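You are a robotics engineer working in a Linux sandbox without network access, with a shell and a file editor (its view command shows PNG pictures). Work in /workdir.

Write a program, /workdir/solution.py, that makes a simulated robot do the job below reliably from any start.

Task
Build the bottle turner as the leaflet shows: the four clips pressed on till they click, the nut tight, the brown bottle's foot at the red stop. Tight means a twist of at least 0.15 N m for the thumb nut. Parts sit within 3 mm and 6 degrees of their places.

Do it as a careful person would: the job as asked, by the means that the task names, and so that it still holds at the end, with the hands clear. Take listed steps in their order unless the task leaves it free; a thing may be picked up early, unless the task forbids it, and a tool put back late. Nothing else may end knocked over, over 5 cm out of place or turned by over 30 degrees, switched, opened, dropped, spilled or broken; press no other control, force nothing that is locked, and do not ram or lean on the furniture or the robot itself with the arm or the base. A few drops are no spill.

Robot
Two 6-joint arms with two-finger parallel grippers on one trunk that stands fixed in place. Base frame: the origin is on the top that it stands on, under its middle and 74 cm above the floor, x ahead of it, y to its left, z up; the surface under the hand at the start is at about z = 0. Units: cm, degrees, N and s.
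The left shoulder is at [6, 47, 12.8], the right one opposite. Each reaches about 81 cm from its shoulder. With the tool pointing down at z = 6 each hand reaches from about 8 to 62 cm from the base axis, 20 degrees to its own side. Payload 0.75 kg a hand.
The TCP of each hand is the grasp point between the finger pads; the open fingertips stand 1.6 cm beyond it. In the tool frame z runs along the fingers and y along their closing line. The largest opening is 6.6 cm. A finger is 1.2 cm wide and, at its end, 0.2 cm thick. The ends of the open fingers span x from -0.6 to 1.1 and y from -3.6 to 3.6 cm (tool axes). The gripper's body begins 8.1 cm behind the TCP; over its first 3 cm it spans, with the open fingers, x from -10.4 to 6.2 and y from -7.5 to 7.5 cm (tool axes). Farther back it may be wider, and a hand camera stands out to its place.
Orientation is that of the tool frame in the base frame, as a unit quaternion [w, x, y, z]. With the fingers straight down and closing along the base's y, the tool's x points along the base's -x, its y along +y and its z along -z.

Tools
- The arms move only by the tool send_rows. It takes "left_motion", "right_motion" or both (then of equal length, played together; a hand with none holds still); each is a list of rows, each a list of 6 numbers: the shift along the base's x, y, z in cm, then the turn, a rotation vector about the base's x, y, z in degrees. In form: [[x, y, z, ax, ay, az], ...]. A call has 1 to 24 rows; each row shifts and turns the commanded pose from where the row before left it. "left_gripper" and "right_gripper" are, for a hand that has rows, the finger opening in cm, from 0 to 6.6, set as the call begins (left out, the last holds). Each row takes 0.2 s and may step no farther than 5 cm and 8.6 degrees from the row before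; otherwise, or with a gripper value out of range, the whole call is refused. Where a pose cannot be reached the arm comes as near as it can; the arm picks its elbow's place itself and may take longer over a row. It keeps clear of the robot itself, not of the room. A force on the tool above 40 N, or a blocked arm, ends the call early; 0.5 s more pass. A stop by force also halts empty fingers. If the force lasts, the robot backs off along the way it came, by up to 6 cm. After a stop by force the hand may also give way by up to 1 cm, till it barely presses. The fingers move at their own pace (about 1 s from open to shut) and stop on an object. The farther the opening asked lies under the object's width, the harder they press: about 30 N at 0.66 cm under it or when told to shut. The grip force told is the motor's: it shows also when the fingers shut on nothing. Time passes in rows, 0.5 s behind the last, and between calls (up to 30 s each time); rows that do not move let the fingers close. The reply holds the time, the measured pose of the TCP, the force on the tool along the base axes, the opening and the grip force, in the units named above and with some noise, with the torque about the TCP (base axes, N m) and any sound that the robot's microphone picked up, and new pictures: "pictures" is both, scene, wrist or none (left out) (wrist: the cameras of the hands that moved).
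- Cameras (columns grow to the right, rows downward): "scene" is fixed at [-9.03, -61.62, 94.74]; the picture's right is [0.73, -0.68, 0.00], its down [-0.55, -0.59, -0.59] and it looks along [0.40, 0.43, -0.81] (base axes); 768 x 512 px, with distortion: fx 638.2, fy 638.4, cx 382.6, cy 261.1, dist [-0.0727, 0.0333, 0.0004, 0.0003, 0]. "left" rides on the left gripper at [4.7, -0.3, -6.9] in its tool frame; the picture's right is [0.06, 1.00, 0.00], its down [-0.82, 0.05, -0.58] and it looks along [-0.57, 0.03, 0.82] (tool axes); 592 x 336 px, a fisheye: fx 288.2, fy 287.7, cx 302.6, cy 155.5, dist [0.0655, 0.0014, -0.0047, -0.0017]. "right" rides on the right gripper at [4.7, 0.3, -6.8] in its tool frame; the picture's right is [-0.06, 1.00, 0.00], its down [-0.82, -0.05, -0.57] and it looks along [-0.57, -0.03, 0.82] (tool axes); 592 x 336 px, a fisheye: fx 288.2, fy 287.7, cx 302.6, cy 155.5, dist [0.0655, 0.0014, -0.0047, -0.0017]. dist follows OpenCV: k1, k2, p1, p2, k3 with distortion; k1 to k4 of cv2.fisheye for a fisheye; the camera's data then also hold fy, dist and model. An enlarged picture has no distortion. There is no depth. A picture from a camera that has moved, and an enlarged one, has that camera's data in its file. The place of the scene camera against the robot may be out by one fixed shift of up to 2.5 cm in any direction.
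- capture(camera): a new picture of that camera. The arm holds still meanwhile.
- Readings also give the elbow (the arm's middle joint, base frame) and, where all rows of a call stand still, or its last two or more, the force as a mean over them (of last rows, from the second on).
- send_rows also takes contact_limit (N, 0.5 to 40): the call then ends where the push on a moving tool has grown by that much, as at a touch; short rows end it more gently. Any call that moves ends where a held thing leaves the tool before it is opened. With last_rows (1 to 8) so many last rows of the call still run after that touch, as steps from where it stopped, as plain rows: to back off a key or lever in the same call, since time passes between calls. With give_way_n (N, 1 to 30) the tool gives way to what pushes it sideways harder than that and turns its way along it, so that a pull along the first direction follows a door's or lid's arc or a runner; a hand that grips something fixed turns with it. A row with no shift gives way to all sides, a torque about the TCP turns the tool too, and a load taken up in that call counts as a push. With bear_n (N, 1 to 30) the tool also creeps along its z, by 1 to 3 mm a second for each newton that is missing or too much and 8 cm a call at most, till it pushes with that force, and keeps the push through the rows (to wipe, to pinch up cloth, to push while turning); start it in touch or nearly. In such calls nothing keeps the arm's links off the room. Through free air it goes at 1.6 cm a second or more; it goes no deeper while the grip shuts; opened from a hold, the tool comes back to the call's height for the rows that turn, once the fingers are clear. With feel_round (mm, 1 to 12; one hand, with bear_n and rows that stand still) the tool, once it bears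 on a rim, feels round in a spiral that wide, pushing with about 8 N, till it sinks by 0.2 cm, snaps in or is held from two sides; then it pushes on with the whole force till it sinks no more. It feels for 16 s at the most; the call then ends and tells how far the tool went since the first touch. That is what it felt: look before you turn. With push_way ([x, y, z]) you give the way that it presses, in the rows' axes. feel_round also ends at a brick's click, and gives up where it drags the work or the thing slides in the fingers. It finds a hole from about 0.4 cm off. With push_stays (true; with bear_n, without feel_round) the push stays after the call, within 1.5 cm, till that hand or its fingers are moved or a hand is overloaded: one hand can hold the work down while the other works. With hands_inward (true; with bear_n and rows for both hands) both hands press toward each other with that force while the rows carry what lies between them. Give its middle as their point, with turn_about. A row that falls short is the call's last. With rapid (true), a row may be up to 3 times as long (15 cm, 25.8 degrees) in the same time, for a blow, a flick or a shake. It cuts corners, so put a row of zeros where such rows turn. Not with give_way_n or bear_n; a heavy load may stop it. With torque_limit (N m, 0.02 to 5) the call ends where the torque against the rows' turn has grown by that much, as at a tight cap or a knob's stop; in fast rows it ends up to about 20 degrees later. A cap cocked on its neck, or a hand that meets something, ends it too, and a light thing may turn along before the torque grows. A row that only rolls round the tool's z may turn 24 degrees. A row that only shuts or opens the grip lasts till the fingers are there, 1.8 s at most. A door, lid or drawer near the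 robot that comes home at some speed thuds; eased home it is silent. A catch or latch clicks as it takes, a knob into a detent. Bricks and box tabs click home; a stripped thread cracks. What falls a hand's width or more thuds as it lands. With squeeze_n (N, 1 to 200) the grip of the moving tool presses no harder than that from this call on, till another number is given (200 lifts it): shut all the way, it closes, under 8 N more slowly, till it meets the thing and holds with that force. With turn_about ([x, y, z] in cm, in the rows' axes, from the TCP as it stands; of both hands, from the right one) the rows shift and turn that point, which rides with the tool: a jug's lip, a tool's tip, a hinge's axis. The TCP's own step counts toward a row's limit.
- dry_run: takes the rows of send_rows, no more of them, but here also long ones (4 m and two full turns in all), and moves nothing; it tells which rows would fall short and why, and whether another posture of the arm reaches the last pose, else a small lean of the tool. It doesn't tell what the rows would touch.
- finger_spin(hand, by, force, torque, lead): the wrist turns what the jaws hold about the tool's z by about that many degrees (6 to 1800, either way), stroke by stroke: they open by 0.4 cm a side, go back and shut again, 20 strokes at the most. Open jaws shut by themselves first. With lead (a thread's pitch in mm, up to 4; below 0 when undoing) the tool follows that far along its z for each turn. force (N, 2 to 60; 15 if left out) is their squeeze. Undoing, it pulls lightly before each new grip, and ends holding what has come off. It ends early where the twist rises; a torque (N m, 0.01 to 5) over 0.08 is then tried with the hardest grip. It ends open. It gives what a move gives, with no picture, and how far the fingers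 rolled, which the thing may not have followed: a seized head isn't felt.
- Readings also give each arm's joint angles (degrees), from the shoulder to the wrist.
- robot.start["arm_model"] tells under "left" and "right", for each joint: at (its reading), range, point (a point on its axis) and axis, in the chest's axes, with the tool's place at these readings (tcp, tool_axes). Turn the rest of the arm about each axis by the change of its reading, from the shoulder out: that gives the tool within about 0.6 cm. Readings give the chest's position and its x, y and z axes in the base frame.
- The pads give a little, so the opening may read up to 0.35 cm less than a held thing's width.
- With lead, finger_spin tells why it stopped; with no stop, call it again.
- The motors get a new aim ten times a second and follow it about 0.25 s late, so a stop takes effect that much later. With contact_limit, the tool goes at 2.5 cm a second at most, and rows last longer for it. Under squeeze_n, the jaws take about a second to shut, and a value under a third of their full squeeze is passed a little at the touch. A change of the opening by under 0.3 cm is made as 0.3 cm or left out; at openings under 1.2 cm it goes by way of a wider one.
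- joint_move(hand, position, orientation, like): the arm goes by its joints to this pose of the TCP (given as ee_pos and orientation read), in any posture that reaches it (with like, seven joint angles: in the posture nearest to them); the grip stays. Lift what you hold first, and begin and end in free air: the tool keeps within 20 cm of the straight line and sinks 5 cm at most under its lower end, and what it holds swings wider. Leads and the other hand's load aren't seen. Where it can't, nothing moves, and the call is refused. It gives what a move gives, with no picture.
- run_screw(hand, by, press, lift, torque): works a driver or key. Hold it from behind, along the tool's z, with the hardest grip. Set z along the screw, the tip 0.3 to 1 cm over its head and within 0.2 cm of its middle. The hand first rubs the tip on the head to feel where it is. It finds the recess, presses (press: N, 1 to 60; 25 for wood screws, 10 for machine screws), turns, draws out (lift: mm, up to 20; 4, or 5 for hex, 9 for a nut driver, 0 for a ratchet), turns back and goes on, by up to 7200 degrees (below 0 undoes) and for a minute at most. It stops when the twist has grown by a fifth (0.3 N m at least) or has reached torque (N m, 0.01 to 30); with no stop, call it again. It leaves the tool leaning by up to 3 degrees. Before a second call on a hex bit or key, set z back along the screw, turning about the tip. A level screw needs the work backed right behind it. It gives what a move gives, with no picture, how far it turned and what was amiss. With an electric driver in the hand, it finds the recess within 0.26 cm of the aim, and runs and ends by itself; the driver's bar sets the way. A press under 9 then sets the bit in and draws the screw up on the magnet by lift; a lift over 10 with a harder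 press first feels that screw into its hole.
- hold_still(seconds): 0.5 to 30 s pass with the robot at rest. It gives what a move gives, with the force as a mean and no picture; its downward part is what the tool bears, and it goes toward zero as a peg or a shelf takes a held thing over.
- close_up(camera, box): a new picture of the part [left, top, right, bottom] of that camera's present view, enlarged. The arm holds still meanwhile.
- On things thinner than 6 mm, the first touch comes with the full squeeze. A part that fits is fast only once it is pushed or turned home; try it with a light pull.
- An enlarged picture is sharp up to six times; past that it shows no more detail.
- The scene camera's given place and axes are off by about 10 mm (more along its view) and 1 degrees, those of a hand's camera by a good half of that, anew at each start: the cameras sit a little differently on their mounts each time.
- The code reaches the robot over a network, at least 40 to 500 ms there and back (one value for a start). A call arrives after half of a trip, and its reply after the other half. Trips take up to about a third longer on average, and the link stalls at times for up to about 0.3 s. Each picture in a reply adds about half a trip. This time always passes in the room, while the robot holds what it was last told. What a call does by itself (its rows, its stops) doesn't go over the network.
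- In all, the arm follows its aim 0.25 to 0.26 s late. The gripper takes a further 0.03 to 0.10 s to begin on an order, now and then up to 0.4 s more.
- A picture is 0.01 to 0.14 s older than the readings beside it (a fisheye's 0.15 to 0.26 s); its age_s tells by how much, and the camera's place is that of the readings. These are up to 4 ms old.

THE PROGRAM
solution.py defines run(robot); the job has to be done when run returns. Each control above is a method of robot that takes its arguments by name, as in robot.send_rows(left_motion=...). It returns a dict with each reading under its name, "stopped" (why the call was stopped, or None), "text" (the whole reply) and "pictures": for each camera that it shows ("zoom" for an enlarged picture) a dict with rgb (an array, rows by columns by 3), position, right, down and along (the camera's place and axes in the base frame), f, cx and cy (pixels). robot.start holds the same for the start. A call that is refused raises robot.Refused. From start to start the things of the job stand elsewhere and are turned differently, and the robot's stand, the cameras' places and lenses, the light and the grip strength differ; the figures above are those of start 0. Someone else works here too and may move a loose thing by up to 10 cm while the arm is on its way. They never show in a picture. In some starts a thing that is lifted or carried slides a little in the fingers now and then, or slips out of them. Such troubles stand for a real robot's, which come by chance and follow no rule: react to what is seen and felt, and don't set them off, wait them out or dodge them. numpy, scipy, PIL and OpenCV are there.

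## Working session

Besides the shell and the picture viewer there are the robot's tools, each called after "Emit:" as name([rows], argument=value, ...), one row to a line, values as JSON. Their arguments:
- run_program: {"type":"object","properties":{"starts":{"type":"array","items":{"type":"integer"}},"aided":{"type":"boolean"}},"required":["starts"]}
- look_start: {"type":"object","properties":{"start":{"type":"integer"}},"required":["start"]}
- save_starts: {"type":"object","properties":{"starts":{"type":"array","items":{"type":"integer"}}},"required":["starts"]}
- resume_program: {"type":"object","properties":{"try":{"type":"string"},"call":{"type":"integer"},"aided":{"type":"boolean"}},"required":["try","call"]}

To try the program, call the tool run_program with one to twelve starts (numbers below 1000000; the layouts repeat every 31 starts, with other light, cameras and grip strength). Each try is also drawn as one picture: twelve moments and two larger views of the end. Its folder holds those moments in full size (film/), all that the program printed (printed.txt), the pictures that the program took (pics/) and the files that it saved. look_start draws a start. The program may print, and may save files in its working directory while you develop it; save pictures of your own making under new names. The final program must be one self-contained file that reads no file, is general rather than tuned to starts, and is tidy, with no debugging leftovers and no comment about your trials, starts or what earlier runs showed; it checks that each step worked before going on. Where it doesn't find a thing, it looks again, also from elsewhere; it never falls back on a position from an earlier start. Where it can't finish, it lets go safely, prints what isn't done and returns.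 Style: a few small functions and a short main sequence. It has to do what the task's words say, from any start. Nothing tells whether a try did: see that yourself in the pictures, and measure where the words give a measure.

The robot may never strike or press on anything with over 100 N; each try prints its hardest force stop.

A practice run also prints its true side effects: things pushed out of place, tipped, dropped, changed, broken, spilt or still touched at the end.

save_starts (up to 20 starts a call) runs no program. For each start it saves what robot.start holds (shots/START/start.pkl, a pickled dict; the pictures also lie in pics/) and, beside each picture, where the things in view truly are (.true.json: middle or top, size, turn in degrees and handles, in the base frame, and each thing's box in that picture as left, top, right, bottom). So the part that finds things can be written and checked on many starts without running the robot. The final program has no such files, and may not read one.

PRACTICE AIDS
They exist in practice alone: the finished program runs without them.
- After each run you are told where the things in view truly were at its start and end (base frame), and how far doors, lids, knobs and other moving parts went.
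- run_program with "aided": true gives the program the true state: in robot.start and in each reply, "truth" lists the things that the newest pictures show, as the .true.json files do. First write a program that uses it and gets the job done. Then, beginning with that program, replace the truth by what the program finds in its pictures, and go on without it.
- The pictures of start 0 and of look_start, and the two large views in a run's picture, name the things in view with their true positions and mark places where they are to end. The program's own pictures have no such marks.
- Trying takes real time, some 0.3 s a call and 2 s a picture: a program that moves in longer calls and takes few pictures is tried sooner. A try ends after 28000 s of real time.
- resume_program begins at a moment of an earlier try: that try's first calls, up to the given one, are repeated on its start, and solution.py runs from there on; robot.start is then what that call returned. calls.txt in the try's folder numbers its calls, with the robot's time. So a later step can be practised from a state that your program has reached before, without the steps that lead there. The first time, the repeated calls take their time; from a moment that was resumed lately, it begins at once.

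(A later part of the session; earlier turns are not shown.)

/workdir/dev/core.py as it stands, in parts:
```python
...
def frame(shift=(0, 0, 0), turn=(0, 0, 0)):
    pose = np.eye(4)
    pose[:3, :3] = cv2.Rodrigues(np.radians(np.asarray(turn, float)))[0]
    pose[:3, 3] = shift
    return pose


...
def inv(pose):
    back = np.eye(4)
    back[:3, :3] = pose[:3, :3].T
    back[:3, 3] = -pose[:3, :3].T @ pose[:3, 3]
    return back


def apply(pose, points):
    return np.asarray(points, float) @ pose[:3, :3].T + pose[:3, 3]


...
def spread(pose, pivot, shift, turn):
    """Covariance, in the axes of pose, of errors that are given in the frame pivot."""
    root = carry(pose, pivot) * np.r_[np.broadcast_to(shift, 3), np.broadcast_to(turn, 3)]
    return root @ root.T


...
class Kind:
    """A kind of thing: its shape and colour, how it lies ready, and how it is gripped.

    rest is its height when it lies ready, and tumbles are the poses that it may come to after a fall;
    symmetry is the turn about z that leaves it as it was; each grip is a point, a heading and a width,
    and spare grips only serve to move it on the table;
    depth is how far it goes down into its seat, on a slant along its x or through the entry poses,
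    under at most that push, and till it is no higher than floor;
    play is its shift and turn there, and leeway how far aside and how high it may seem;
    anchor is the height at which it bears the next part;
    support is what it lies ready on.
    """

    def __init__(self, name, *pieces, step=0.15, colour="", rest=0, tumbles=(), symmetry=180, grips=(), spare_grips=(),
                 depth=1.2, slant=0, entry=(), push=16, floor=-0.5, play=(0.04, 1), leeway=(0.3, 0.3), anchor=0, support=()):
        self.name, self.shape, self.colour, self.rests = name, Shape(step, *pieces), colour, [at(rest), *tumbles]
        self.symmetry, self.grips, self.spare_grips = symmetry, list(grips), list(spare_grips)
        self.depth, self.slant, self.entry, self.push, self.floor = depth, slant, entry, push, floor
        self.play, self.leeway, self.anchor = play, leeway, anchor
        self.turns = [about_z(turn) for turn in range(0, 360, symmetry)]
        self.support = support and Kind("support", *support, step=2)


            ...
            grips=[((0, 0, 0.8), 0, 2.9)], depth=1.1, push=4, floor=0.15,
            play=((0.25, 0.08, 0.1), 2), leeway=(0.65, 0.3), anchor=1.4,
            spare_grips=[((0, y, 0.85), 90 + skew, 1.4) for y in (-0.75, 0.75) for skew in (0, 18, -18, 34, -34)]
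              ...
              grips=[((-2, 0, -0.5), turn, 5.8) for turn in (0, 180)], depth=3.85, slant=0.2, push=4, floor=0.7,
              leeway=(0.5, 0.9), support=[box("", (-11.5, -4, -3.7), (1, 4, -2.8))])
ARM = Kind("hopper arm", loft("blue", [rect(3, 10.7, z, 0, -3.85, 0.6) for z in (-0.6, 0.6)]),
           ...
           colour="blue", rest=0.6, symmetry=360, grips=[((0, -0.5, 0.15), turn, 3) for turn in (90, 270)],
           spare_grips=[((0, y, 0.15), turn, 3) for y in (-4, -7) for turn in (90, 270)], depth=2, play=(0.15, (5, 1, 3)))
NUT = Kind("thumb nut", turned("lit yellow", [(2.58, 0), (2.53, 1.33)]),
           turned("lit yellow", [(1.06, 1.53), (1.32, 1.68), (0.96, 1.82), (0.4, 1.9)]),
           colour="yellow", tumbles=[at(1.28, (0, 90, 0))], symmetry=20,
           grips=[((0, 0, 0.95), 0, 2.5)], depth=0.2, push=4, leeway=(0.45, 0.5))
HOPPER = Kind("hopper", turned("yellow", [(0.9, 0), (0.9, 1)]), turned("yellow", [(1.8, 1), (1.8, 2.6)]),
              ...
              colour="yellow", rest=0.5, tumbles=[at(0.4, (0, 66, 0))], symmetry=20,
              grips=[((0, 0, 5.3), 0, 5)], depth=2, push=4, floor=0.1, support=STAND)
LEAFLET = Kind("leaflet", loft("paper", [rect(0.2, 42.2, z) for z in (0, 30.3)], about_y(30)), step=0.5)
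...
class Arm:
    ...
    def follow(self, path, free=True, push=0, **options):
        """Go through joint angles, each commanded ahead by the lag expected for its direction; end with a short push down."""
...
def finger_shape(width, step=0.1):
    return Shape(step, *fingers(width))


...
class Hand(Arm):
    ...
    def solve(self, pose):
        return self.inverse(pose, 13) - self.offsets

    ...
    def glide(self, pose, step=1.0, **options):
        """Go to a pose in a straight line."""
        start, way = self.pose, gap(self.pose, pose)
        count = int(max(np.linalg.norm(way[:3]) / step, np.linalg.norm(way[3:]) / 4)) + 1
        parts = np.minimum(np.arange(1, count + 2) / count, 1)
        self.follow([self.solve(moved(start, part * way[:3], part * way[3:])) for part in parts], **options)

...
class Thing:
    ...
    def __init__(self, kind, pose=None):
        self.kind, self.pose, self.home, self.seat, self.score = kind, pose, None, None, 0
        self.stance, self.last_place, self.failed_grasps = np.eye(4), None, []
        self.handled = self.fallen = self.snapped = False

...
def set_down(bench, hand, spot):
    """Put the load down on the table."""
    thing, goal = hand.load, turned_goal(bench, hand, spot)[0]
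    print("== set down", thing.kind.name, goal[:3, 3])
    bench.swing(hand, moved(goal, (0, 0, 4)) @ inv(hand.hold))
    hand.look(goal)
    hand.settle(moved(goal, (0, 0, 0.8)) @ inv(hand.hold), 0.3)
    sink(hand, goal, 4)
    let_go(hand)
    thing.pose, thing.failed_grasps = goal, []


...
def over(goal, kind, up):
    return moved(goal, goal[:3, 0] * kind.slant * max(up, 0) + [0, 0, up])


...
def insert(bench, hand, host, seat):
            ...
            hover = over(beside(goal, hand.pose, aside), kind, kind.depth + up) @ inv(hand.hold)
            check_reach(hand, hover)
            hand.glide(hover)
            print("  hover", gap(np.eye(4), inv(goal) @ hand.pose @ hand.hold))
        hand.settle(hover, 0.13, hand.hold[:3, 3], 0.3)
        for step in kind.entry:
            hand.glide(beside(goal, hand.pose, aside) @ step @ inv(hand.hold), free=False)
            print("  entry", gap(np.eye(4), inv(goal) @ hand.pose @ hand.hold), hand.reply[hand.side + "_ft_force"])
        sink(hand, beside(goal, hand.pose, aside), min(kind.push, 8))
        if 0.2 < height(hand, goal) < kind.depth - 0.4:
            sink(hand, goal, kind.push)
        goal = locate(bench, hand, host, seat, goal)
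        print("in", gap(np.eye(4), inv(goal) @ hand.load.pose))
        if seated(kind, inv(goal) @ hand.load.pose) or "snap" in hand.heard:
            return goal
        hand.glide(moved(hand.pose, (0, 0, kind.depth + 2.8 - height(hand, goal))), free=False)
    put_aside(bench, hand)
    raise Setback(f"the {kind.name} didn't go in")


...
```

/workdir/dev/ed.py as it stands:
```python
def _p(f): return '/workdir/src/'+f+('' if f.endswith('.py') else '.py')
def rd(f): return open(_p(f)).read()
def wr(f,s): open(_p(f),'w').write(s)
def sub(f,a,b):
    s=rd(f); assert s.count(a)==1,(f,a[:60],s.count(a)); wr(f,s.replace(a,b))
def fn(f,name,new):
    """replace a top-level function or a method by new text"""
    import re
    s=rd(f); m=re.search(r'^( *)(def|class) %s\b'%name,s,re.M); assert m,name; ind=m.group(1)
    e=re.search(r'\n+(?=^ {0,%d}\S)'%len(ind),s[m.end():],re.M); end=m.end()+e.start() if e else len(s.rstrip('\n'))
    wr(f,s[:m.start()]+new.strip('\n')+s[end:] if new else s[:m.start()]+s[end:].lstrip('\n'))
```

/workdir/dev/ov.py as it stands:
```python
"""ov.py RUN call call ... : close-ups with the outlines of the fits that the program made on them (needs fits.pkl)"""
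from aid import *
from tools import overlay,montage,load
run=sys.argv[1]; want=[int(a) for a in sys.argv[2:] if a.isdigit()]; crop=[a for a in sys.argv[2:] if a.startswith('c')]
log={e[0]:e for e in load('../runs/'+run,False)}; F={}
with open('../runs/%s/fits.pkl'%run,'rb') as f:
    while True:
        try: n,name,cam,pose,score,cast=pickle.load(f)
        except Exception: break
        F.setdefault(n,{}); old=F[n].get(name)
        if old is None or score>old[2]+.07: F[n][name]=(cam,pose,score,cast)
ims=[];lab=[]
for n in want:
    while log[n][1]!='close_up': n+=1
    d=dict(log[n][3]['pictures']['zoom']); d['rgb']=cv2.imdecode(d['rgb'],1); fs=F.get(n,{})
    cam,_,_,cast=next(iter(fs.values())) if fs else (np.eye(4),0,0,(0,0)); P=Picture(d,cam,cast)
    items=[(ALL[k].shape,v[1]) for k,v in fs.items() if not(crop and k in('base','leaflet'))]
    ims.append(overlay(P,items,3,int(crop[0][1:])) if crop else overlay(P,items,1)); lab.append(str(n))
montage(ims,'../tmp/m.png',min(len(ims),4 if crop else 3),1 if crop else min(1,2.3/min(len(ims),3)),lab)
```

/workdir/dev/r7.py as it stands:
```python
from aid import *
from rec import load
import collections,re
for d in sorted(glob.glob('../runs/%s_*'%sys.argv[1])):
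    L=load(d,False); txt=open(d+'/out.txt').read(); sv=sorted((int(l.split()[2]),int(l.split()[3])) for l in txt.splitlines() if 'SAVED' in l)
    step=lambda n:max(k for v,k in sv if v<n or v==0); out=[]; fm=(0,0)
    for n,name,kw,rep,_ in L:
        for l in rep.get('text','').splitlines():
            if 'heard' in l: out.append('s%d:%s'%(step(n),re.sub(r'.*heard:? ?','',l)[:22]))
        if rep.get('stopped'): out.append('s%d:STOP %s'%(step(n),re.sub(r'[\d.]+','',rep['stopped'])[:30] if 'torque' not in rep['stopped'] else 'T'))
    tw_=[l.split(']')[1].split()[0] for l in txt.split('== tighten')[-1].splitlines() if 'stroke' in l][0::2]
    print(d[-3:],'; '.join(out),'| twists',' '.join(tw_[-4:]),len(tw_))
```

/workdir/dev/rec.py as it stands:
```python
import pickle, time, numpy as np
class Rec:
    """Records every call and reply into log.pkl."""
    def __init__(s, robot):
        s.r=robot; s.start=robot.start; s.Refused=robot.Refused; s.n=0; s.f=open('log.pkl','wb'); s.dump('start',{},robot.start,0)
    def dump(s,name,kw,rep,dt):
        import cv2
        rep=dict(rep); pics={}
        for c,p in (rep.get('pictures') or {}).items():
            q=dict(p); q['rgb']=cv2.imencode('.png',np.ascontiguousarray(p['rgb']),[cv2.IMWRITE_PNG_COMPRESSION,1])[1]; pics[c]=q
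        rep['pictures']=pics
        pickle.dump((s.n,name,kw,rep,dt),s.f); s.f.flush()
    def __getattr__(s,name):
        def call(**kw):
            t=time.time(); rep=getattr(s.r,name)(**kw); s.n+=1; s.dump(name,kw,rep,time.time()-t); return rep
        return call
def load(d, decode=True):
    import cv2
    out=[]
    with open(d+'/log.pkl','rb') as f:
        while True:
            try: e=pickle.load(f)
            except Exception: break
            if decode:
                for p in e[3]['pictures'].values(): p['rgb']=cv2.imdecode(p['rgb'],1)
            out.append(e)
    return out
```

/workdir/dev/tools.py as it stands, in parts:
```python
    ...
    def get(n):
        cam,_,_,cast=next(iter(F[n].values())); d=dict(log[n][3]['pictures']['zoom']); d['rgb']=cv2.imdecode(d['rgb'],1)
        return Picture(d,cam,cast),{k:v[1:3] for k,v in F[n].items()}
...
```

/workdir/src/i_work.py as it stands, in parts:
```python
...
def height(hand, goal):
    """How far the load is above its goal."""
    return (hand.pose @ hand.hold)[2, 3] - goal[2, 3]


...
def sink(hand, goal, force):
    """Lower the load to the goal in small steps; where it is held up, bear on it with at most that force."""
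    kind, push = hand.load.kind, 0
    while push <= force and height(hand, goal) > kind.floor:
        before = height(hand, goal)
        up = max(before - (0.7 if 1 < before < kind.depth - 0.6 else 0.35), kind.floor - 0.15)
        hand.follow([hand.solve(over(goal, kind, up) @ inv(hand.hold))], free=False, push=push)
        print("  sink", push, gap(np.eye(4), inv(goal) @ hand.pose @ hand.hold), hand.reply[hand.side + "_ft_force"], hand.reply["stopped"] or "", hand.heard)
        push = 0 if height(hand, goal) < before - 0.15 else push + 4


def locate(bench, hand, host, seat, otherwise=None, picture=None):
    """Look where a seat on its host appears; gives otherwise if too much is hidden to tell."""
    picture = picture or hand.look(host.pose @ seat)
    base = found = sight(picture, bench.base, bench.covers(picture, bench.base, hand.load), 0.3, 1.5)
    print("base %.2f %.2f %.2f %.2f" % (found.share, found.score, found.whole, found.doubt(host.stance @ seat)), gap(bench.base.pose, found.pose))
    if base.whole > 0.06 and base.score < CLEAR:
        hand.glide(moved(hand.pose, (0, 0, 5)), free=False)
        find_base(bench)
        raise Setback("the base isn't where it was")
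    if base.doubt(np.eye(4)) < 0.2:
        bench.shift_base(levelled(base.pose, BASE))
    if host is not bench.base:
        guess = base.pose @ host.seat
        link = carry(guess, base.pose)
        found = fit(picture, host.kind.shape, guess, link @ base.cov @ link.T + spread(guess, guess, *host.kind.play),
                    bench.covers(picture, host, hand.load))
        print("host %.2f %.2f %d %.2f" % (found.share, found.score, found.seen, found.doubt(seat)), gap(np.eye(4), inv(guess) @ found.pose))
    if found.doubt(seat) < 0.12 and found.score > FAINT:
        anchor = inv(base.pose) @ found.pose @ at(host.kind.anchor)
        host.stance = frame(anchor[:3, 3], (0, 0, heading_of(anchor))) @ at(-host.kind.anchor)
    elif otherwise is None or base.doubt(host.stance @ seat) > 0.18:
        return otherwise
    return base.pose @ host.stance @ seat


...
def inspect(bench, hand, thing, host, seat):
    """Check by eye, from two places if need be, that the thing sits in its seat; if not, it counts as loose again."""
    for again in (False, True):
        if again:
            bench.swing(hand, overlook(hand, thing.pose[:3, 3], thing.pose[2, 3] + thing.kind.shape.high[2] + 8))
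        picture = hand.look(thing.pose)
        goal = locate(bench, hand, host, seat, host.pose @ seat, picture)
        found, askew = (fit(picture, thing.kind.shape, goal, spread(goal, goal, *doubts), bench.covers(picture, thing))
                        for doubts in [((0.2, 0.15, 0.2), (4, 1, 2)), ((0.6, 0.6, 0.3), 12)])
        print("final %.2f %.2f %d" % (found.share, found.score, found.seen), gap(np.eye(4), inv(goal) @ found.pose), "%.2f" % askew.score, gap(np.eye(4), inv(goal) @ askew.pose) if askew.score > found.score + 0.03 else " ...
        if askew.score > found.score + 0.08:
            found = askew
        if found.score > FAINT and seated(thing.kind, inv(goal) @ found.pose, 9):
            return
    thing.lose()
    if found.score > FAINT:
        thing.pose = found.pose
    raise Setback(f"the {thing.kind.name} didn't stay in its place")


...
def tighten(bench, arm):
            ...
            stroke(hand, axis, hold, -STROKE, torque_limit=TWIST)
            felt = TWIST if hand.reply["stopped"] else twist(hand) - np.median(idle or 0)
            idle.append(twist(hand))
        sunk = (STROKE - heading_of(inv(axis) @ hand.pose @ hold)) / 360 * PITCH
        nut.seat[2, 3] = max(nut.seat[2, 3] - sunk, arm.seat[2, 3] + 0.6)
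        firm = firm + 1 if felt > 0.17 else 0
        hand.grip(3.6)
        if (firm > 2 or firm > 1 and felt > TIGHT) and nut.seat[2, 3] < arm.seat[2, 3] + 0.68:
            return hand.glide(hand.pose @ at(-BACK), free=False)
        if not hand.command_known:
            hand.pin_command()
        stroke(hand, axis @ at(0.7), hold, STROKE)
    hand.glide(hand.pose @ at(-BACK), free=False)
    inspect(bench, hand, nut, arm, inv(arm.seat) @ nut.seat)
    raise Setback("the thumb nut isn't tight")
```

```bash
cd /workdir; for d in runs/054_* runs/049_*; do f=$d/out.txt; n=$(grep -n "== insert hopper effort" $f | head -1 | cut -d: -f1); echo "$(basename $d): $(tail -n +$n $f | grep '^host' | head -3 | sed -E 's/.*\[//; s/\]//' | awk '{printf "y%s t%s | ",$2,$4}') sinks $(tail -n +$n $f | grep -c '  sink') maxF $(tail -n +$n $f | grep '  sink' | sed -E 's/.*, ([-0-9.]+)\].*/\1/' | sort -n | tail -1) fin $(tail -n +$n $f | grep '^final' | head -1 | cut -c7-60)"; done; cd dev; python3 r7.py 054 | cut -c1-260
```

```text
054_start136: y0.06 t0.38 | y0.06 t0.48 | y0.1 t0.26 |  sinks 6 maxF 12.7 fin 0.91 0.89 385 [ 0.06  0.01  0.04  0.98 -0.1   0.19] 0.
054_start137: y0.03 t-0.19 | y0.03 t0.03 | y0.03 t0.14 |  sinks 11 maxF 10.9 fin 0.72 0.79 430 [ 0.16 -0.03  0.11  0.73  0.25 -0.18] 0.
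054_start138: y-0.15 t1.4 | y-0.14 t0.86 | y-0.14 t1.56 |  sinks 6 maxF 5.0 fin 0.74 0.78 409 [0.1  0.   0.06 1.34 0.03 0.19] 0.69 
054_start139: y0.01 t-1.98 | y-0.08 t0.91 | y0.04 t0.53 |  sinks 6 maxF 13.4 fin 0.69 0.64 433 [-0.04  0.05 -0.42  1.44  0.26 -0.05] 0.
054_start140: y-0.02 t0.83 | y-0.07 t0.25 | y-0.05 t0.79 |  sinks 6 maxF 5.0 fin 0.76 0.82 415 [ 0.07 -0.   -0.01  0.77 -0.13  0.09] 0.
054_start141: y-0.15 t1.68 | y-0.15 t0.39 | y-0.13 t0.58 |  sinks 7 maxF 6.1 fin 0.79 0.83 414 [ 0.11  0.02 -0.04  1.19 -0.01  0.21] 0.
054_start142: y-0.13 t1.04 | y-0.12 t1.17 | y-0.15 t1.49 |  sinks 6 maxF 5.6 fin 0.87 0.87 420 [ 0.09 -0.06  0.03  0.91  0.1   0.21] 0.
054_start143: y-0. t0.15 | y0.06 t2.74 | y0.08 t2.72 |  sinks 8 maxF 18.0 fin 0.80 0.83 443 [ 0.11  0.02 -0.04  1.   -0.01  0.01] 0.
054_start144: y0.04 t0.34 | y0.03 t-0.15 | y0.02 t-0.09 |  sinks 6 maxF 10.1 fin 0.98 0.91 404 [ 0.19 -0.    0.    0.52  0.01  0.04] 0.
054_start145: y0.17 t4.65 | y0.17 t2.66 | y0.2 t4.74 |  sinks 13 maxF 19.9 fin 0.72 0.61 383 [-0.03 -0.05 -0.54  0.17  0.8   0.19] 0.
054_start149: y-0.09 t1.29 | y-0.08 t1.04 | y-0.07 t0.93 |  sinks 6 maxF 3.9 fin 0.96 0.88 401 [ 0.05  0.05 -0.04  0.86 -0.03 -0.07] 0.
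054_start180: y-0.09 t1.44 | y-0.06 t0.68 | y-0.11 t0.8 |  sinks 7 maxF 14.4 fin 0.88 0.83 342 [ 0.02  0.02 -0.02  0.79 -0.32 -0.17] 0.
049_start124: y-0.05 t-0.45 | y-0.04 t3.95 | y-0.04 t2.76 |  sinks 17 maxF 10.2 fin 0.86 0.88 411 [ 0.05 -0.06  0.04  1.11  0.03 -0.01] 0.
049_start125: y0.05 t0.68 | y-0.02 t0.09 | y-0.02 t0.27 |  sinks 8 maxF 15.5 fin 0.82 0.82 402 [ 0.11 -0.01  0.11  0.66 -0.16 -0.  ] 0.
049_start126: y-0.14 t1.08 | y-0.15 t1.31 | y-0.14 t1.25 |  sinks 8 maxF 13.9 fin 0.76 0.82 401 [ 0.11  0.02  0.05  1.27  0.12 -0.26] 0.
049_start127: y0.13 t-0.51 | y0.11 t-0.32 | y0.06 t-0.51 |  sinks 15 maxF 16.2 fin 0.74 0.81 441 [ 0.11 -0.04  0.14  0.5   0.01 -0.23] 0.
049_start128: y-0.04 t0.67 | y-0.06 t0.54 | y-0.06 t0.58 |  sinks 9 maxF 15.8 fin 0.87 0.84 422 [ 0.04 -0.01  0.06  0.65  0.01 -0.1 ] 0.
049_start129: y0.1 t3.46 | y0.06 t1.22 | y0.1 t3.46 |  sinks 11 maxF 17.5 fin 0.66 0.56 402 [-0.04 -0.03 -0.51 -2.74  0.6   0.24] 0.
049_start130: y-0.02 t0.31 | y-0.06 t-0.5 | y-0.05 t0.3 |  sinks 10 maxF 14.2 fin 0.75 0.80 450 [ 0.12 -0.06  0.02  0.76 -0.13 -0.12] 0.
049_start131: y0.26 t-0.23 | y0.06 t-0.61 | y0.17 t-3.48 |  sinks 9 maxF 16.4 fin 0.71 0.64 440 [-0.04  0.1  -0.34  0.11  0.48  0.05] 0.
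049_start132: y-0.01 t0.82 | y-0.06 t0.57 | y-0.08 t0.45 |  sinks 12 maxF 5.9 fin 0.85 0.86 440 [ 0.07 -0.01  0.06  0.73 -0.07  0.19] 0.
049_start133: y-0.01 t0.63 | y-0.01 t0.44 | y0.02 t0.37 |  sinks 7 maxF 15.6 fin 0.93 0.89 424 [ 0.13 -0.02  0.05  0.85 -0.09  0.12] 0.
049_start134: y-0.16 t1.3 | y-0.15 t1.09 | y-0.16 t0.93 |  sinks 12 maxF 9.7 fin 0.79 0.82 389 [ 0.16 -0.01 -0.01  1.19  0.02  0.11] 0.
049_start135: y0.11 t-0.44 | y0.13 t6.5 | y0.14 t5.36 |  sinks 10 maxF 19.7 fin 0.67 0.57 402 [ 0.02  0.02 -0.45 -1.55  0.36 -0.15] 0.
136 s10:snap; s12:snap; s14:snap; s16:snap; s21:STOP T | twists -0.03 -0.05 -0.04 0.01 16
137 s10:snap; s12:snap; s14:snap; s16:snap; s21:STOP T | twists -0.05 -0.03 -0.00 0.03 16
138 s10:snap; s12:snap; s14:snap; s16:snap; s21:STOP T | twists -0.06 -0.05 -0.04 0.04 16
139 s10:snap; s12:snap; s14:snap; s16:snap; s21:STOP T | twists -0.00 -0.08 -0.02 0.03 16
140 s10:snap; s12:snap; s14:snap; s16:snap; s21:STOP T | twists -0.04 -0.06 -0.05 -0.02 16
141 s10:snap; s12:snap; s14:snap; s16:snap; s21:STOP T | twists -0.07 -0.11 -0.14 -0.05 16
142 s10:snap; s12:snap; s14:snap; s16:snap; s21:STOP T | twists 0.04 -0.16 -0.04 -0.00 18
143 s10:snap; s12:snap; s14:snap; s16:snap; s21:STOP T | twists 0.03 -0.04 0.02 0.02 16
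144 s10:snap; s12:snap; s14:snap; s16:snap; s21:STOP stopped in row  (right hand): ; s21:STOP T | twists -0.01 -0.02 0.04 0.01 16
145 s10:snap; s12:snap; s14:snap; s16:snap; s20:STOP stopped in row  (right hand):  | twists -0.04 0.01 -0.01 -0.20 16
149 s10:snap; s12:snap; s14:snap; s16:snap; s21:STOP T | twists 0.09 0.01 -0.12 -0.08 17
180 s10:snap; s12:snap; s14:snap; s16:snap; s21:STOP T | twists 0.03 0.01 -0.08 -0.06 16
```

```bash
cd /workdir; sed -n 543,626p runs/054_start145/out.txt | sed -E 's/ +/ /g; s/\[ /[/g; s/\b0\././g' | cut -c1-190 | grep -v "^base"; cd dev; python3 - <<'E'
from aid import *
from rec import load
for r in ('054_start145','054_start144'):
  for n,name,kw,rep,_ in load('../runs/'+r,False):
    if rep.get('stopped') and 'torque' not in rep['stopped'][:60]: print(r,n,name,rep['stopped'][:260],{k:v for k,v in kw.items() if 'motion' not in k})
E
```

```text
== insert hopper arm effort .3 574
held .93 .93 695 [.08 -. -. .26 -.02 .69] 
host .00 .00 0 .25 [. . . . . .]
held .95 .95 712 [-.02 -. .02 .21 .27 -.01] 
host .64 .64 175 .03 [-.01 -.01 -. -.17 -.08 -.04]
 hover [.07 -.05 3.89 .17 .25 -.12]
held .94 .94 705 [.02 . -.01 .04 -.19 -.06] 
host .00 .00 0 .25 [. . . . . .]
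 hover [.01 -.01 3.14 . .02 .04]
held .96 .96 705 [. -. -. .04 -.03 -.01] 
host .00 .00 0 .25 [. . . . . .]
 hover [-.02 .02 2.57 -.04 .14 .15]
 settle 0 [-.02 -.02 -.12]
 sink 0 [-.01 .05 2.28 .07 .01 .16] [8.5, 7.2, 5.1] 
 sink 0 [.03 .05 1.97 .06 -.07 -.28] [12.3, 13.0, 3.6] 
 sink 0 [.04 .05 1.68 .06 -.07 -.26] [12.5, 12.5, 4.1] 
 sink 0 [.04 .03 1.4 .06 -.07 -.24] [13.1, 12.4, 4.5] 
 sink 0 [-.01 . 1.12 .07 .04 -.21] [4.2, 4.6, 2.2] 
 sink 0 [-.08 .15 .96 .68 .44 -.16] [8.3, 9.1, 17.2] 
 sink 0 [-.05 .17 .96 .8 .43 -.16] [2.0, 2.6, 11.2] 
 sink 4 [-.03 .16 .98 .54 .11 -.19] [-9.7, -10.1, 1.8] 
 sink 8 [-.01 .08 .94 .55 .23 -.18] [2.0, 3.0, 14.7] 
 sink 0 [.03 .11 .95 .65 .1 -.18] [-1.0, -1.7, 9.1] 
 sink 4 [.02 .05 .96 .3 .02 -.2 ] [-8.7, -11.3, 2.0] 
 sink 8 [-.05 .14 .94 .55 .22 -.07] [3.8, 4.1, 16.4] 
 sink 12 [.08 .06 .82 .28 -.1 -.08] [3.3, 3.2, 17.3] 
 sink 16 [.11 -.11 -.21 -.68 -.55 -.42] [-1.6, -1.8, 10.6] 
 sink 0 [.05 -.01 -.15 .09 .29 -.34] [10.1, 11.7, 5.5] 
 sink 4 [.02 -.02 -.15 .31 .15 -.35] [-3.2, -3.5, 9.5] 
 sink 8 [.01 . -.15 .42 .13 -.23] [-8.4, -8.2, 7.7] 
 sink 12 [.09 -.05 -.18 .06 -.06 -.25] [-9.3, -8.1, 7.3] 
 sink 16 [.01 -.01 -.22 .18 .05 -.35] [2.5, 2.8, 20.7] 
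held .83 .90 722 [-.11 -.01 -.2 -.14 -9.67 -.32] [-.06 -. .06 .22 -1.02 .1 ]
host .00 .00 0 .25 [. . . . . .]
in [.07 -. -.03 9.78 .15 -.04]
 hover [.04 .09 3.79 .17 -.2 -.21]
held .90 .90 720 [.06 .01 -.07 .05 -1.12 -.23] 
host .00 .00 0 .24 [. . . . . .]
 hover [-.07 .01 3.14 -.05 .03 -.2 ]
held .86 .87 722 [.01 . -. -.1 -.16 -.07] 
host .00 .00 0 .24 [. . . . . .]
 hover [.07 -.2 2.45 -.34 -.08 -.08]
 settle 1 [-.05 -.04 -.12]
 sink 0 [-.06 -.05 2.35 -.2 .15 .37] [16.3, 15.2, 5.4] 
 sink 0 [-.03 -.04 1.88 -.21 .03 .29] [16.8, 17.1, 5.6] 
 sink 0 [-.04 -.03 1.44 -.33 -.08 .21] [16.6, 16.9, 4.8] 
 sink 0 [-.04 -.03 1.02 -.2 .02 .24] [17.4, 15.6, 5.0] 
 sink 0 [-.03 -.06 .95 .42 .41 .27] [14.4, 14.9, 7.5] 
 sink 4 [-.06 .04 .96 .27 .08 .26] [1.5, .8, 8.9] 
 sink 8 [.08 -.05 .95 .15 .09 .15] [3.4, 4.1, 8.1] 
 sink 0 [.01 -. .94 .29 .3 .15] [-.3, .4, 7.5] 
 sink 4 [-.03 -.06 .94 .17 .2 .15] [-3.9, -3.6, 6.3] 
 sink 8 [-.03 .05 .91 .39 .18 .15] [-3.8, -3.9, 11.4] 
 sink 12 [-.02 -.06 .89 .17 .2 .15] [-8.4, -7.5, 10.3] 
 sink 16 [.01 -.06 .59 .02 -.13 .18] [-2.0, -2.6, 12.6] 
 sink 0 [-.03 .03 .62 .17 .2 -.06] [13.1, 12.2, 10.8] 
 sink 4 [-.02 .03 .61 .28 .18 -.06] [-5.9, -5.6, 7.7] 
 sink 8 [.04 -.06 -.19 -.58 -.3 .1 ] [-4.2, -3.7, 4.5] 
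 sink 0 [.04 -.05 -.18 .04 .09 -. ] [14.3, 13.5, 6.6] 
 sink 4 [.03 -.07 -.18 .05 .2 -. ] [-10.5, -9.4, 3.8] 
 sink 8 [-.01 -.03 -.19 .05 .2 .11] [-7.0, -7.5, 7.6] 
 sink 12 [-.01 .01 -.22 .17 .19 -. ] [3.9, 3.4, 18.0] 
 sink 16 [.01 -.03 -.23 .17 .19 . ] [-4.7, -4.5, 15.5] 
held .87 .90 764 [-.03 -.02 -.12 -.04 -6.93 .23] 
host .00 .00 0 .24 [. . . . . .]
in [-.01 -.14 .09 7.16 .09 -.35]
Setback: the hopper arm can't be brought to its place as it is held.
== insert hopper arm effort inf 638
== set down hopper arm [16. -27. .6]
held .90 .90 791 [.08 .02 -.08 -.07 -1.05 -.21] 
 settle 1 [-.01 .01 -.07]
 sink 0 [.02 -.03 .53 -.19 .04 .02] [1.9, .9, 5.6] 
 sink 0 [.05 -.03 .24 -.17 -.08 .05] [-2.3, 1.7, 10.9] 
 sink 0 [.05 -.03 .22 -.17 -.08 .05] [-8.2, -6.8, 33.6] 
 sink 4 [.06 -.03 .23 -.17 -.2 .06] [-9.3, -3.8, 32.9] 
Setback: the hopper arm needs another grip.
054_start145 649 send_rows stopped in row 2 (right hand): the force on the tool passed its limit at 49 N (the readings are from after the stop); the commanded pose is now the measured one {'right_gripper': 3.7800000000000002}
054_start144 625 send_rows stopped in row 5 (right hand): the held thing left the tool; the commanded pose is now the measured one {}
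```

```bash
cd /workdir; grep -n "close_up" runs/054_start145/calls.txt | tail -14 | cut -c1-80; cd dev; python3 ov.py 054_start145 839 854 859
```

```text
834:834 1370.5 s close_up
842:842 1384.1 s close_up
844:844 1386.6 s close_up
846:846 1388.7 s close_up
854:854 1396.9 s close_up
858:858 1402.1 s close_up
861:861 1406.2 s close_up
864:864 1411.1 s close_up
866:866 1413.2 s close_up
873:873 1424.9 s close_up
875:875 1427.3 s close_up
877:877 1429.4 s close_up
886:886 1437.4 s close_up
890:890 1442.6 s close_up
```

View /workdir/tmp/m.png

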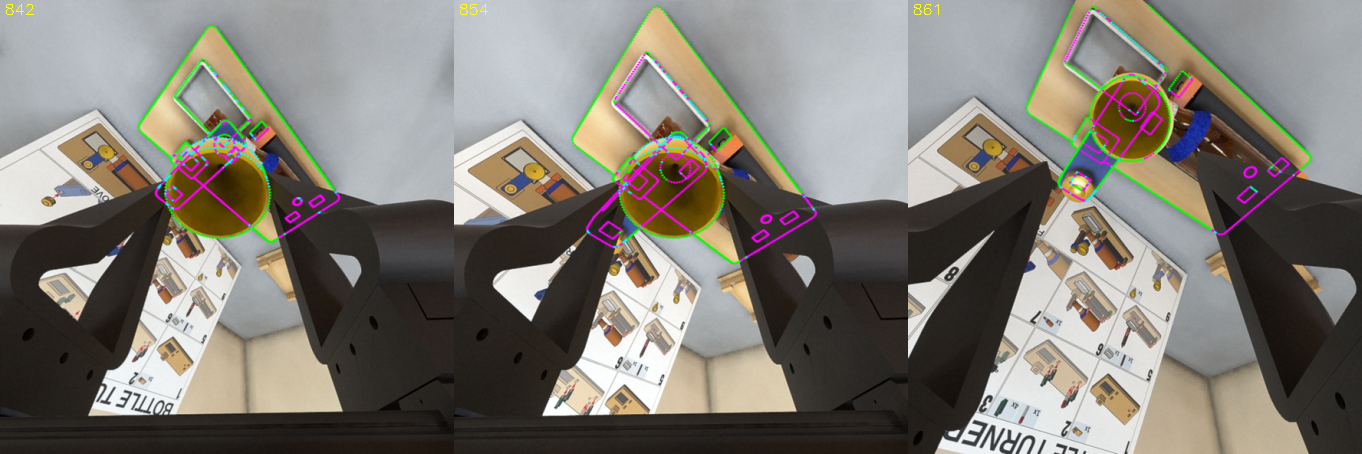

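```bash
cd /workdir/dev; python3 - <<'E'
from ed import *
# clamped arm has little play
sub('g_bench',"        self.stance, self.last_place, self.failed_grasps = np.eye(4), None, []\n","        self.stance, self.play, self.last_place, self.failed_grasps = np.eye(4), kind.play, None, []\n")
sub('i_work',"spread(guess, guess, *host.kind.play)","spread(guess, guess, *host.play)")
sub('i_work',"""            return hand.glide(hand.pose @ at(-BACK), free=False)
        if not hand.command_known:""","""            arm.play = 0.15, (0.6, 0.4, 2)
            return hand.glide(hand.pose @ at(-BACK), free=False)
        if not hand.command_known:""")
# leeway with a tilt
sub('c_parts',"leeway how far aside and how high it may seem;","leeway how far aside, how high and how tilted it may seem;")
sub('c_parts',"leeway=(0.3, 0.3), anchor=0","leeway=(0.3, 0.3, 5), anchor=0")
sub('c_parts',"leeway=(0.65, 0.3)","leeway=(0.65, 0.3, 5)")
sub('c_parts',"leeway=(0.5, 0.9)","leeway=(0.5, 0.9, 5)")
sub('c_parts',"leeway=(0.45, 0.5)","leeway=(0.45, 0.5, 5)")
sub('c_parts',"depth=2, play=(0.15, (5, 1, 3)))","depth=2,\n           play=(0.15, (5, 1, 3)), leeway=(0.3, 0.3, 11))")
sub('c_parts',"floor=0.1, support=STAND)","floor=0.1, leeway=(0.6, 0.5, 5), support=STAND)")
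fn('i_work','seated','''
def seated(kind, miss, grace=0):
    """Whether a thing that is off its seat by this pose sits well; grace is a further tilt."""
    miss, (aside, up, tilt) = gap(np.eye(4), miss), kind.leeway
    angles = miss[3:5 if kind.symmetry < 90 else 6]
    return abs(miss[:2]).max() < aside and -0.7 < miss[2] < up and np.linalg.norm(angles) < tilt + grace
''')
sub('i_work',"seated(thing.kind, inv(goal) @ found.pose, 9)","seated(thing.kind, inv(goal) @ found.pose, 4)")
sub('i_work',"""    while push <= force and height(hand, goal) > kind.floor:
""","""    while push <= (force if height(hand, goal) > 0.1 else min(force, 8)) and height(hand, goal) > kind.floor:
""")
E
grep -n "def sink" -A12 ../src/i_work.py; grep -h -A8 "== set down" ../runs/054_*/out.txt ../runs/049_*/out.txt | grep -v "held\|settle\|SAVED\|see \|== take\|^--\|Setback\|scan\|grip" | sed -E 's/ +/ /g; s/\[ /[/g; s/\b0\././g' | awk '/set down/{printf "\n%s %s: ",$4,$5} /sink/{printf "%s/%s/%s ",$2,$5,$11}'
```

```text
146:def sink(hand, goal, force):
147-    """Lower the load to the goal in small steps; where it is held up, bear on it with at most that force."""
148-    kind, push = hand.load.kind, 0
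149-    while push <= (force if height(hand, goal) > 0.1 else min(force, 8)) and height(hand, goal) > kind.floor:
150-        before = height(hand, goal)
151-        up = max(before - (0.7 if 1 < before < kind.depth - 0.6 else 0.35), kind.floor - 0.15)
152-        hand.follow([hand.solve(over(goal, kind, up) @ inv(hand.hold))], free=False, push=push)
153-        print("  sink", push, gap(np.eye(4), inv(goal) @ hand.pose @ hand.hold), hand.reply[hand.side + "_ft_force"], hand.reply["stopped"] or "", hand.heard)
154-        push = 0 if height(hand, goal) < before - 0.15 else push + 4
155-
156-
157-def locate(bench, hand, host, seat, otherwise=None, picture=None):
158-    """Look where a seat on its host appears; gives otherwise if too much is hidden to tell."""

hopper arm: 0/.48/3.8] 0/.23/4.0] 0/-.07/6.0] 0/-.13/16.9] 4/-.13/21.7] 
clip [16.: 0/.38/.6] 0/.12/5.3] 
clip [16.: 0/.3/3.3, 0/.03/3.6] 
hopper arm: 0/.51/4.2] 0/.18/3.5] 0/.06/10.4] 4/.04/19.6] 
thumb nut: 0/.41/3.9] 0/.08/2.4] 0/.07/17.9] 4/.03/20.8] 
clip [16.: 0/.53/4.1] 0/.24/4.2] 0/.07/3.8] 
hopper arm: 0/.51/3.2] 0/.13/5.2] 0/-.03/1.0, 0/-.04/-1.0, 4/-.04/16.8] 
hopper arm: 0/.53/5.6] 0/.24/10.9] 0/.22/33.6] 4/.23/32.9] 
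clip [16.: 0/.33/3.7] 0/.08/11.0] 
clip [16.: 0/.38/2.7] 0/.08/8.7] 
thumb nut: 0/.39/3.8] 0/.04/3.7] 0/-.04/13.5] 4/-.06/14.1] 
clip [16.: 0/.49/2.8] 0/.13/3.6] 
thumb nut: 0/.21/1.3] 0/./7.9] 0/-.01/14.1] 4/-.1/16.2] 
clip [24.: 0/.45/1.1] 0/.09/2.8] 
clip [16.: 0/.36/2.2] 0/-.03/5.4] 
hopper arm: 0/.33/2.4] 0/./7.8] 0/-.07/20.0] 4/-.11/23.2] 
clip [16.: 0/.44/4.6] 0/.11/4.8] 
clip [16.: 0/.44/2.7] 0/.41/7.1] 4/.38/12.6] 
clip [24.: 0/.44/4.1] 0/.16/4.8] 0/.16/2.2, 4/.05/3.8, 
thumb nut: 0/.52/4.9] 0/.22/4.4] 0/-.12/5.1] 0/-.17/18.4] 4/-.21/27.3] 
clip [16.: 0/.5/3.6] 0/.18/3.5] 0/-.11/3.6] 
clip [16.: 0/.32/3.1] 0/.18/3.2] 4/-.04/7.7] 
clip [16.: 0/.58/1.4] 0/.22/3.5] 0/.18/2.0] 4/.16/12.8] 
clip [16.: 0/.4/3.2] 0/.06/4.7] 
thumb nut: 0/.44/1.0] 0/.15/3.8] 0/.01/10.7] 4/-.05/20.2] 
clip [32.: 0/.47/4.3] 0/.12/4.4] 
thumb nut: 0/.14/1.9] 0/.04/7.1] 4/.04/12.4] 
clip [16.: 0/.5/4.7] 0/.13/4.9] 
clip [16.: 0/.67/4.0] 0/.42/-1.5, 0/.15/5.4] 
clip [16.: 0/.56/4.5] 0/.18/3.2] 0/-.03/8.0] 
```

```bash
cd /workdir/dev; python3 - <<'E'
from ed import *
fn('i_work','sink','''
def sink(hand, goal, force, floor):
    """Lower the load in small steps to that height over the goal; where it is held up, bear on it with at most that force."""
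    kind, push = hand.load.kind, 0
    while (before := height(hand, goal)) > floor and push <= (force if before > 0.1 else min(force, 8)):
        up = max(before - (0.7 if 1 < before < kind.depth - 0.6 else 0.35), floor - 0.15)
        hand.follow([hand.solve(over(goal, kind, up) @ inv(hand.hold))], free=False, push=push)
        print("  sink", push, gap(np.eye(4), inv(goal) @ hand.pose @ hand.hold), hand.reply[hand.side + "_ft_force"], hand.reply["stopped"] or "", hand.heard)
        push = 0 if height(hand, goal) < before - 0.15 else push + 4
''')
sub('i_work',"""    sink(hand, goal, 4)
""","""    lowest = apply(goal @ inv(hand.hold), finger_shape(round(hand.width, 1)).points)[:, 2].min()
    sink(hand, goal, 0, max(0.15, thing.kind.floor, 0.35 - lowest))
""")
sub('i_work',"min(kind.push, 8))\n","min(kind.push, 8), kind.floor)\n")
sub('i_work',"sink(hand, goal, kind.push)\n","sink(hand, goal, kind.push, kind.floor)\n")
E
python3 --version; cd ..; sed -n '/== insert hopper arm/,/Setback/p' runs/054_start137/out.txt | head -120 | sed -E 's/ +/ /g; s/\[ /[/g; s/\b0\././g' | grep -E "^in|^host|^held|sink 16|Setb|==" | cut -c1-150 | head -70
```

```text
Python 3.13.15
== insert hopper arm effort .9 616
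held .88 .88 1144 [-.04 -.04 -.01 .2 -.07 -.88] 
host .00 .00 0 .24 [. . . . . .]
held .86 .86 1144 [-. . .01 . -.09 .09] 
host .03 .35 151 .02 [-.01 .02 .01 -.21 .01 .02]
held .87 .86 1138 [. -. .02 -.06 -.15 -.01] 
host 1.00 .99 8 .26 [-.17 .01 .02 -.06 -.06 -. ]
held .82 .82 810 [. -. -. .06 .07 .09] 
host .00 .00 0 .44 [. . . . . .]
held .90 .90 811 [-. . -.03 .06 .13 .04] 
host .49 .53 144 .05 [-.01 . -.01 .01 -.07 -.26]
held .89 .89 1117 [-.01 .01 .01 -.01 2.09 .58] 
host .00 .00 0 .24 [. . . . . .]
held .89 .89 1117 [. . -.01 -.04 .04 . ] 
host .00 .00 0 .23 [. . . . . .]
 sink 16 [-. .1 .95 .42 .15 -.02] [-5.5, -9.0, 14.9] 
held .87 .87 1118 [. -. -.01 -.24 .08 .06] 
host .00 .00 0 .23 [. . . . . .]
in [-.15 .21 1.01 .48 -.11 -.1 ]
held .88 .88 1117 [-.01 . . -.08 .02 .02] 
host .00 .00 0 .23 [. . . . . .]
held .88 .88 1117 [. -. -. -.02 .02 -. ] 
host .00 .00 0 .23 [. . . . . .]
 sink 16 [.09 .12 .99 .45 .45 .01] [-5.1, -9.1, 13.8] 
held .88 .88 1117 [. -. -.01 -.18 .09 .01] 
host .00 .00 0 .23 [. . . . . .]
in [-.08 .19 1.02 .43 .15 .08]
held .89 .89 1116 [-. . .01 -.02 -.01 .04] 
host .00 .00 0 .23 [. . . . . .]
held .89 .89 1116 [-. -. -. .01 .01 -. ] 
host .00 .00 0 .23 [. . . . . .]
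 sink 16 [.01 -.08 .98 -.07 .42 -.06] [2.9, 6.3, 20.6] 
held .88 .88 1114 [. -. -. -.05 .24 .04] 
host .00 .00 0 .23 [. . . . . .]
in [-.17 -.03 1.01 .02 .33 .04]
held .88 .88 1113 [-. . -. -.05 .03 .01] 
host .00 .00 0 .23 [. . . . . .]
held .87 .87 1114 [. -. -. -.05 .03 -.02] 
host .00 .00 0 .23 [. . . . . .]
 sink 16 [.05 .04 .98 .12 .36 .14] [-1.2, -2.9, 15.9] 
held .87 .87 1114 [. -. -. .01 .02 .03] 
host .00 .00 0 .23 [. . . . . .]
in [-.14 .11 1.05 .03 .27 .14]
held .88 .87 1113 [-.01 . . .04 .01 .04] 
```

```bash
cd /workdir/dev; python3 - <<'E'
from aid import *
from rec import load
L=load('../runs/054_start137',False)
for n,name,kw,rep,_ in L:
    if 616<n<850 and name=='close_up' and rep.get('truth'):
        T={t['name']:t for t in rep['truth']}
        if 'turner base' in T and 'hopper arm' in T:
            b=T['turner base']; B=frame([*b['centre'][:2],0],[0,0,b['yaw']]); a=T['hopper arm']; p=T.get('hopper post')
            print(n,'arm',np.round(apply(inv(B),a['centre'])-[7.8,1.65,13.4],2),(a['yaw']-b['yaw']+45)%90-45,a['tilt'],'post',p and (np.round(apply(inv(B),p['centre'])-[7.8,5.5,7.9],2),(p['yaw']-b['yaw']+45)%90-45,p['tilt'])) if n<680 or n>790 else 0
E
python3 ov.py 054_start137 622 626 630 640
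```

```text
620 arm [0.02 0.2  6.2 ] 1.0 0 post (array([-0.11,  0.11,  0.  ]), 0.0, 0)
623 arm [4.42 0.02 5.9 ] 0.0 0 post (array([-0.11,  0.11,  0.  ]), 0.0, 0)
626 arm [6.04 9.14 7.9 ] 0.0 1 post (array([-0.11,  0.11,  0.  ]), 0.0, 0)
629 arm [12.04 15.97  8.1 ] 0.0 0 post (array([-0.11,  0.11,  0.  ]), 0.0, 0)
632 arm [ 8.71 -5.06 10.2 ] 0.0 0 post (array([-0.11,  0.11,  0.  ]), 0.0, 0)
636 arm [-0.2   0.23  4.  ] -1.0 2 post (array([-0.11,  0.11,  0.  ]), 0.0, 0)
638 arm [-0.29  0.2   3.5 ] 0.0 0 post (array([-0.11,  0.11,  0.  ]), 0.0, 0)
651 arm [-0.26  0.1   1.  ] 0.0 1 post (array([0.02, 0.05, 0.  ]), 0.0, 0)
654 arm [-0.32 -0.03  3.9 ] 0.0 1 post (array([-0.07,  0.02,  0.  ]), 0.0, 0)
656 arm [-0.23  0.01  3.2 ] 0.0 1 post (array([-0.07,  0.02,  0.  ]), 0.0, 0)
669 arm [-0.16  0.13  1.  ] 0.0 1 post (array([ 0.05, -0.05,  0.  ]), 0.0, 1)
672 arm [-0.26  0.1   3.9 ] 0.0 1 post (array([-0.07,  0.02,  0.  ]), 0.0, 0)
674 arm [-0.19 -0.09  3.2 ] 0.0 0 post (array([-0.07,  0.02,  0.  ]), 0.0, 0)
791 arm [ 17.43 -10.41  -8.6 ] 20.0 0 post (array([-0.07,  0.02,  0.  ]), 0.0, 0)
807 arm [ 17.33 -10.45 -12.8 ] 20.0 0 post (array([-0.07,  0.02,  0.  ]), 0.0, 0)
809 arm [ 17.33 -10.45 -12.8 ] 20.0 0 post (array([-0.07,  0.02,  0.  ]), 0.0, 0)
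816 arm [-0.16 -0.18  6.2 ] 0.0 0 post (array([-0.07,  0.02,  0.  ]), 0.0, 0)
819 arm [-4.46 -0.29  5.9 ] 0.0 1 post (array([-0.07,  0.02,  0.  ]), 0.0, 0)
823 arm [-0.   -0.02  4.  ] 0.0 1 post (array([-0.07,  0.02,  0.  ]), 0.0, 0)
825 arm [-0.13  0.04  3.1 ] 0.0 1 post (array([-0.07,  0.02,  0.  ]), 0.0, 0)
835 arm [-0.   -0.02 -0.1 ] 0.0 1 post (array([-0.04, -0.08,  0.  ]), 0.0, 0)
838 arm [-0.03 -0.25 -0.4 ] 0.0 7 post (array([-0.04, -0.08,  0.  ]), 0.0, 1)
844 arm [-0.03 -0.25 -0.4 ] 0.0 7 post (array([-0.04, -0.08,  0.  ]), 0.0, 1)
846 arm [-0.03 -0.25 -0.4 ] 0.0 7 post (array([-0.04, -0.08,  0.  ]), 0.0, 1)
```

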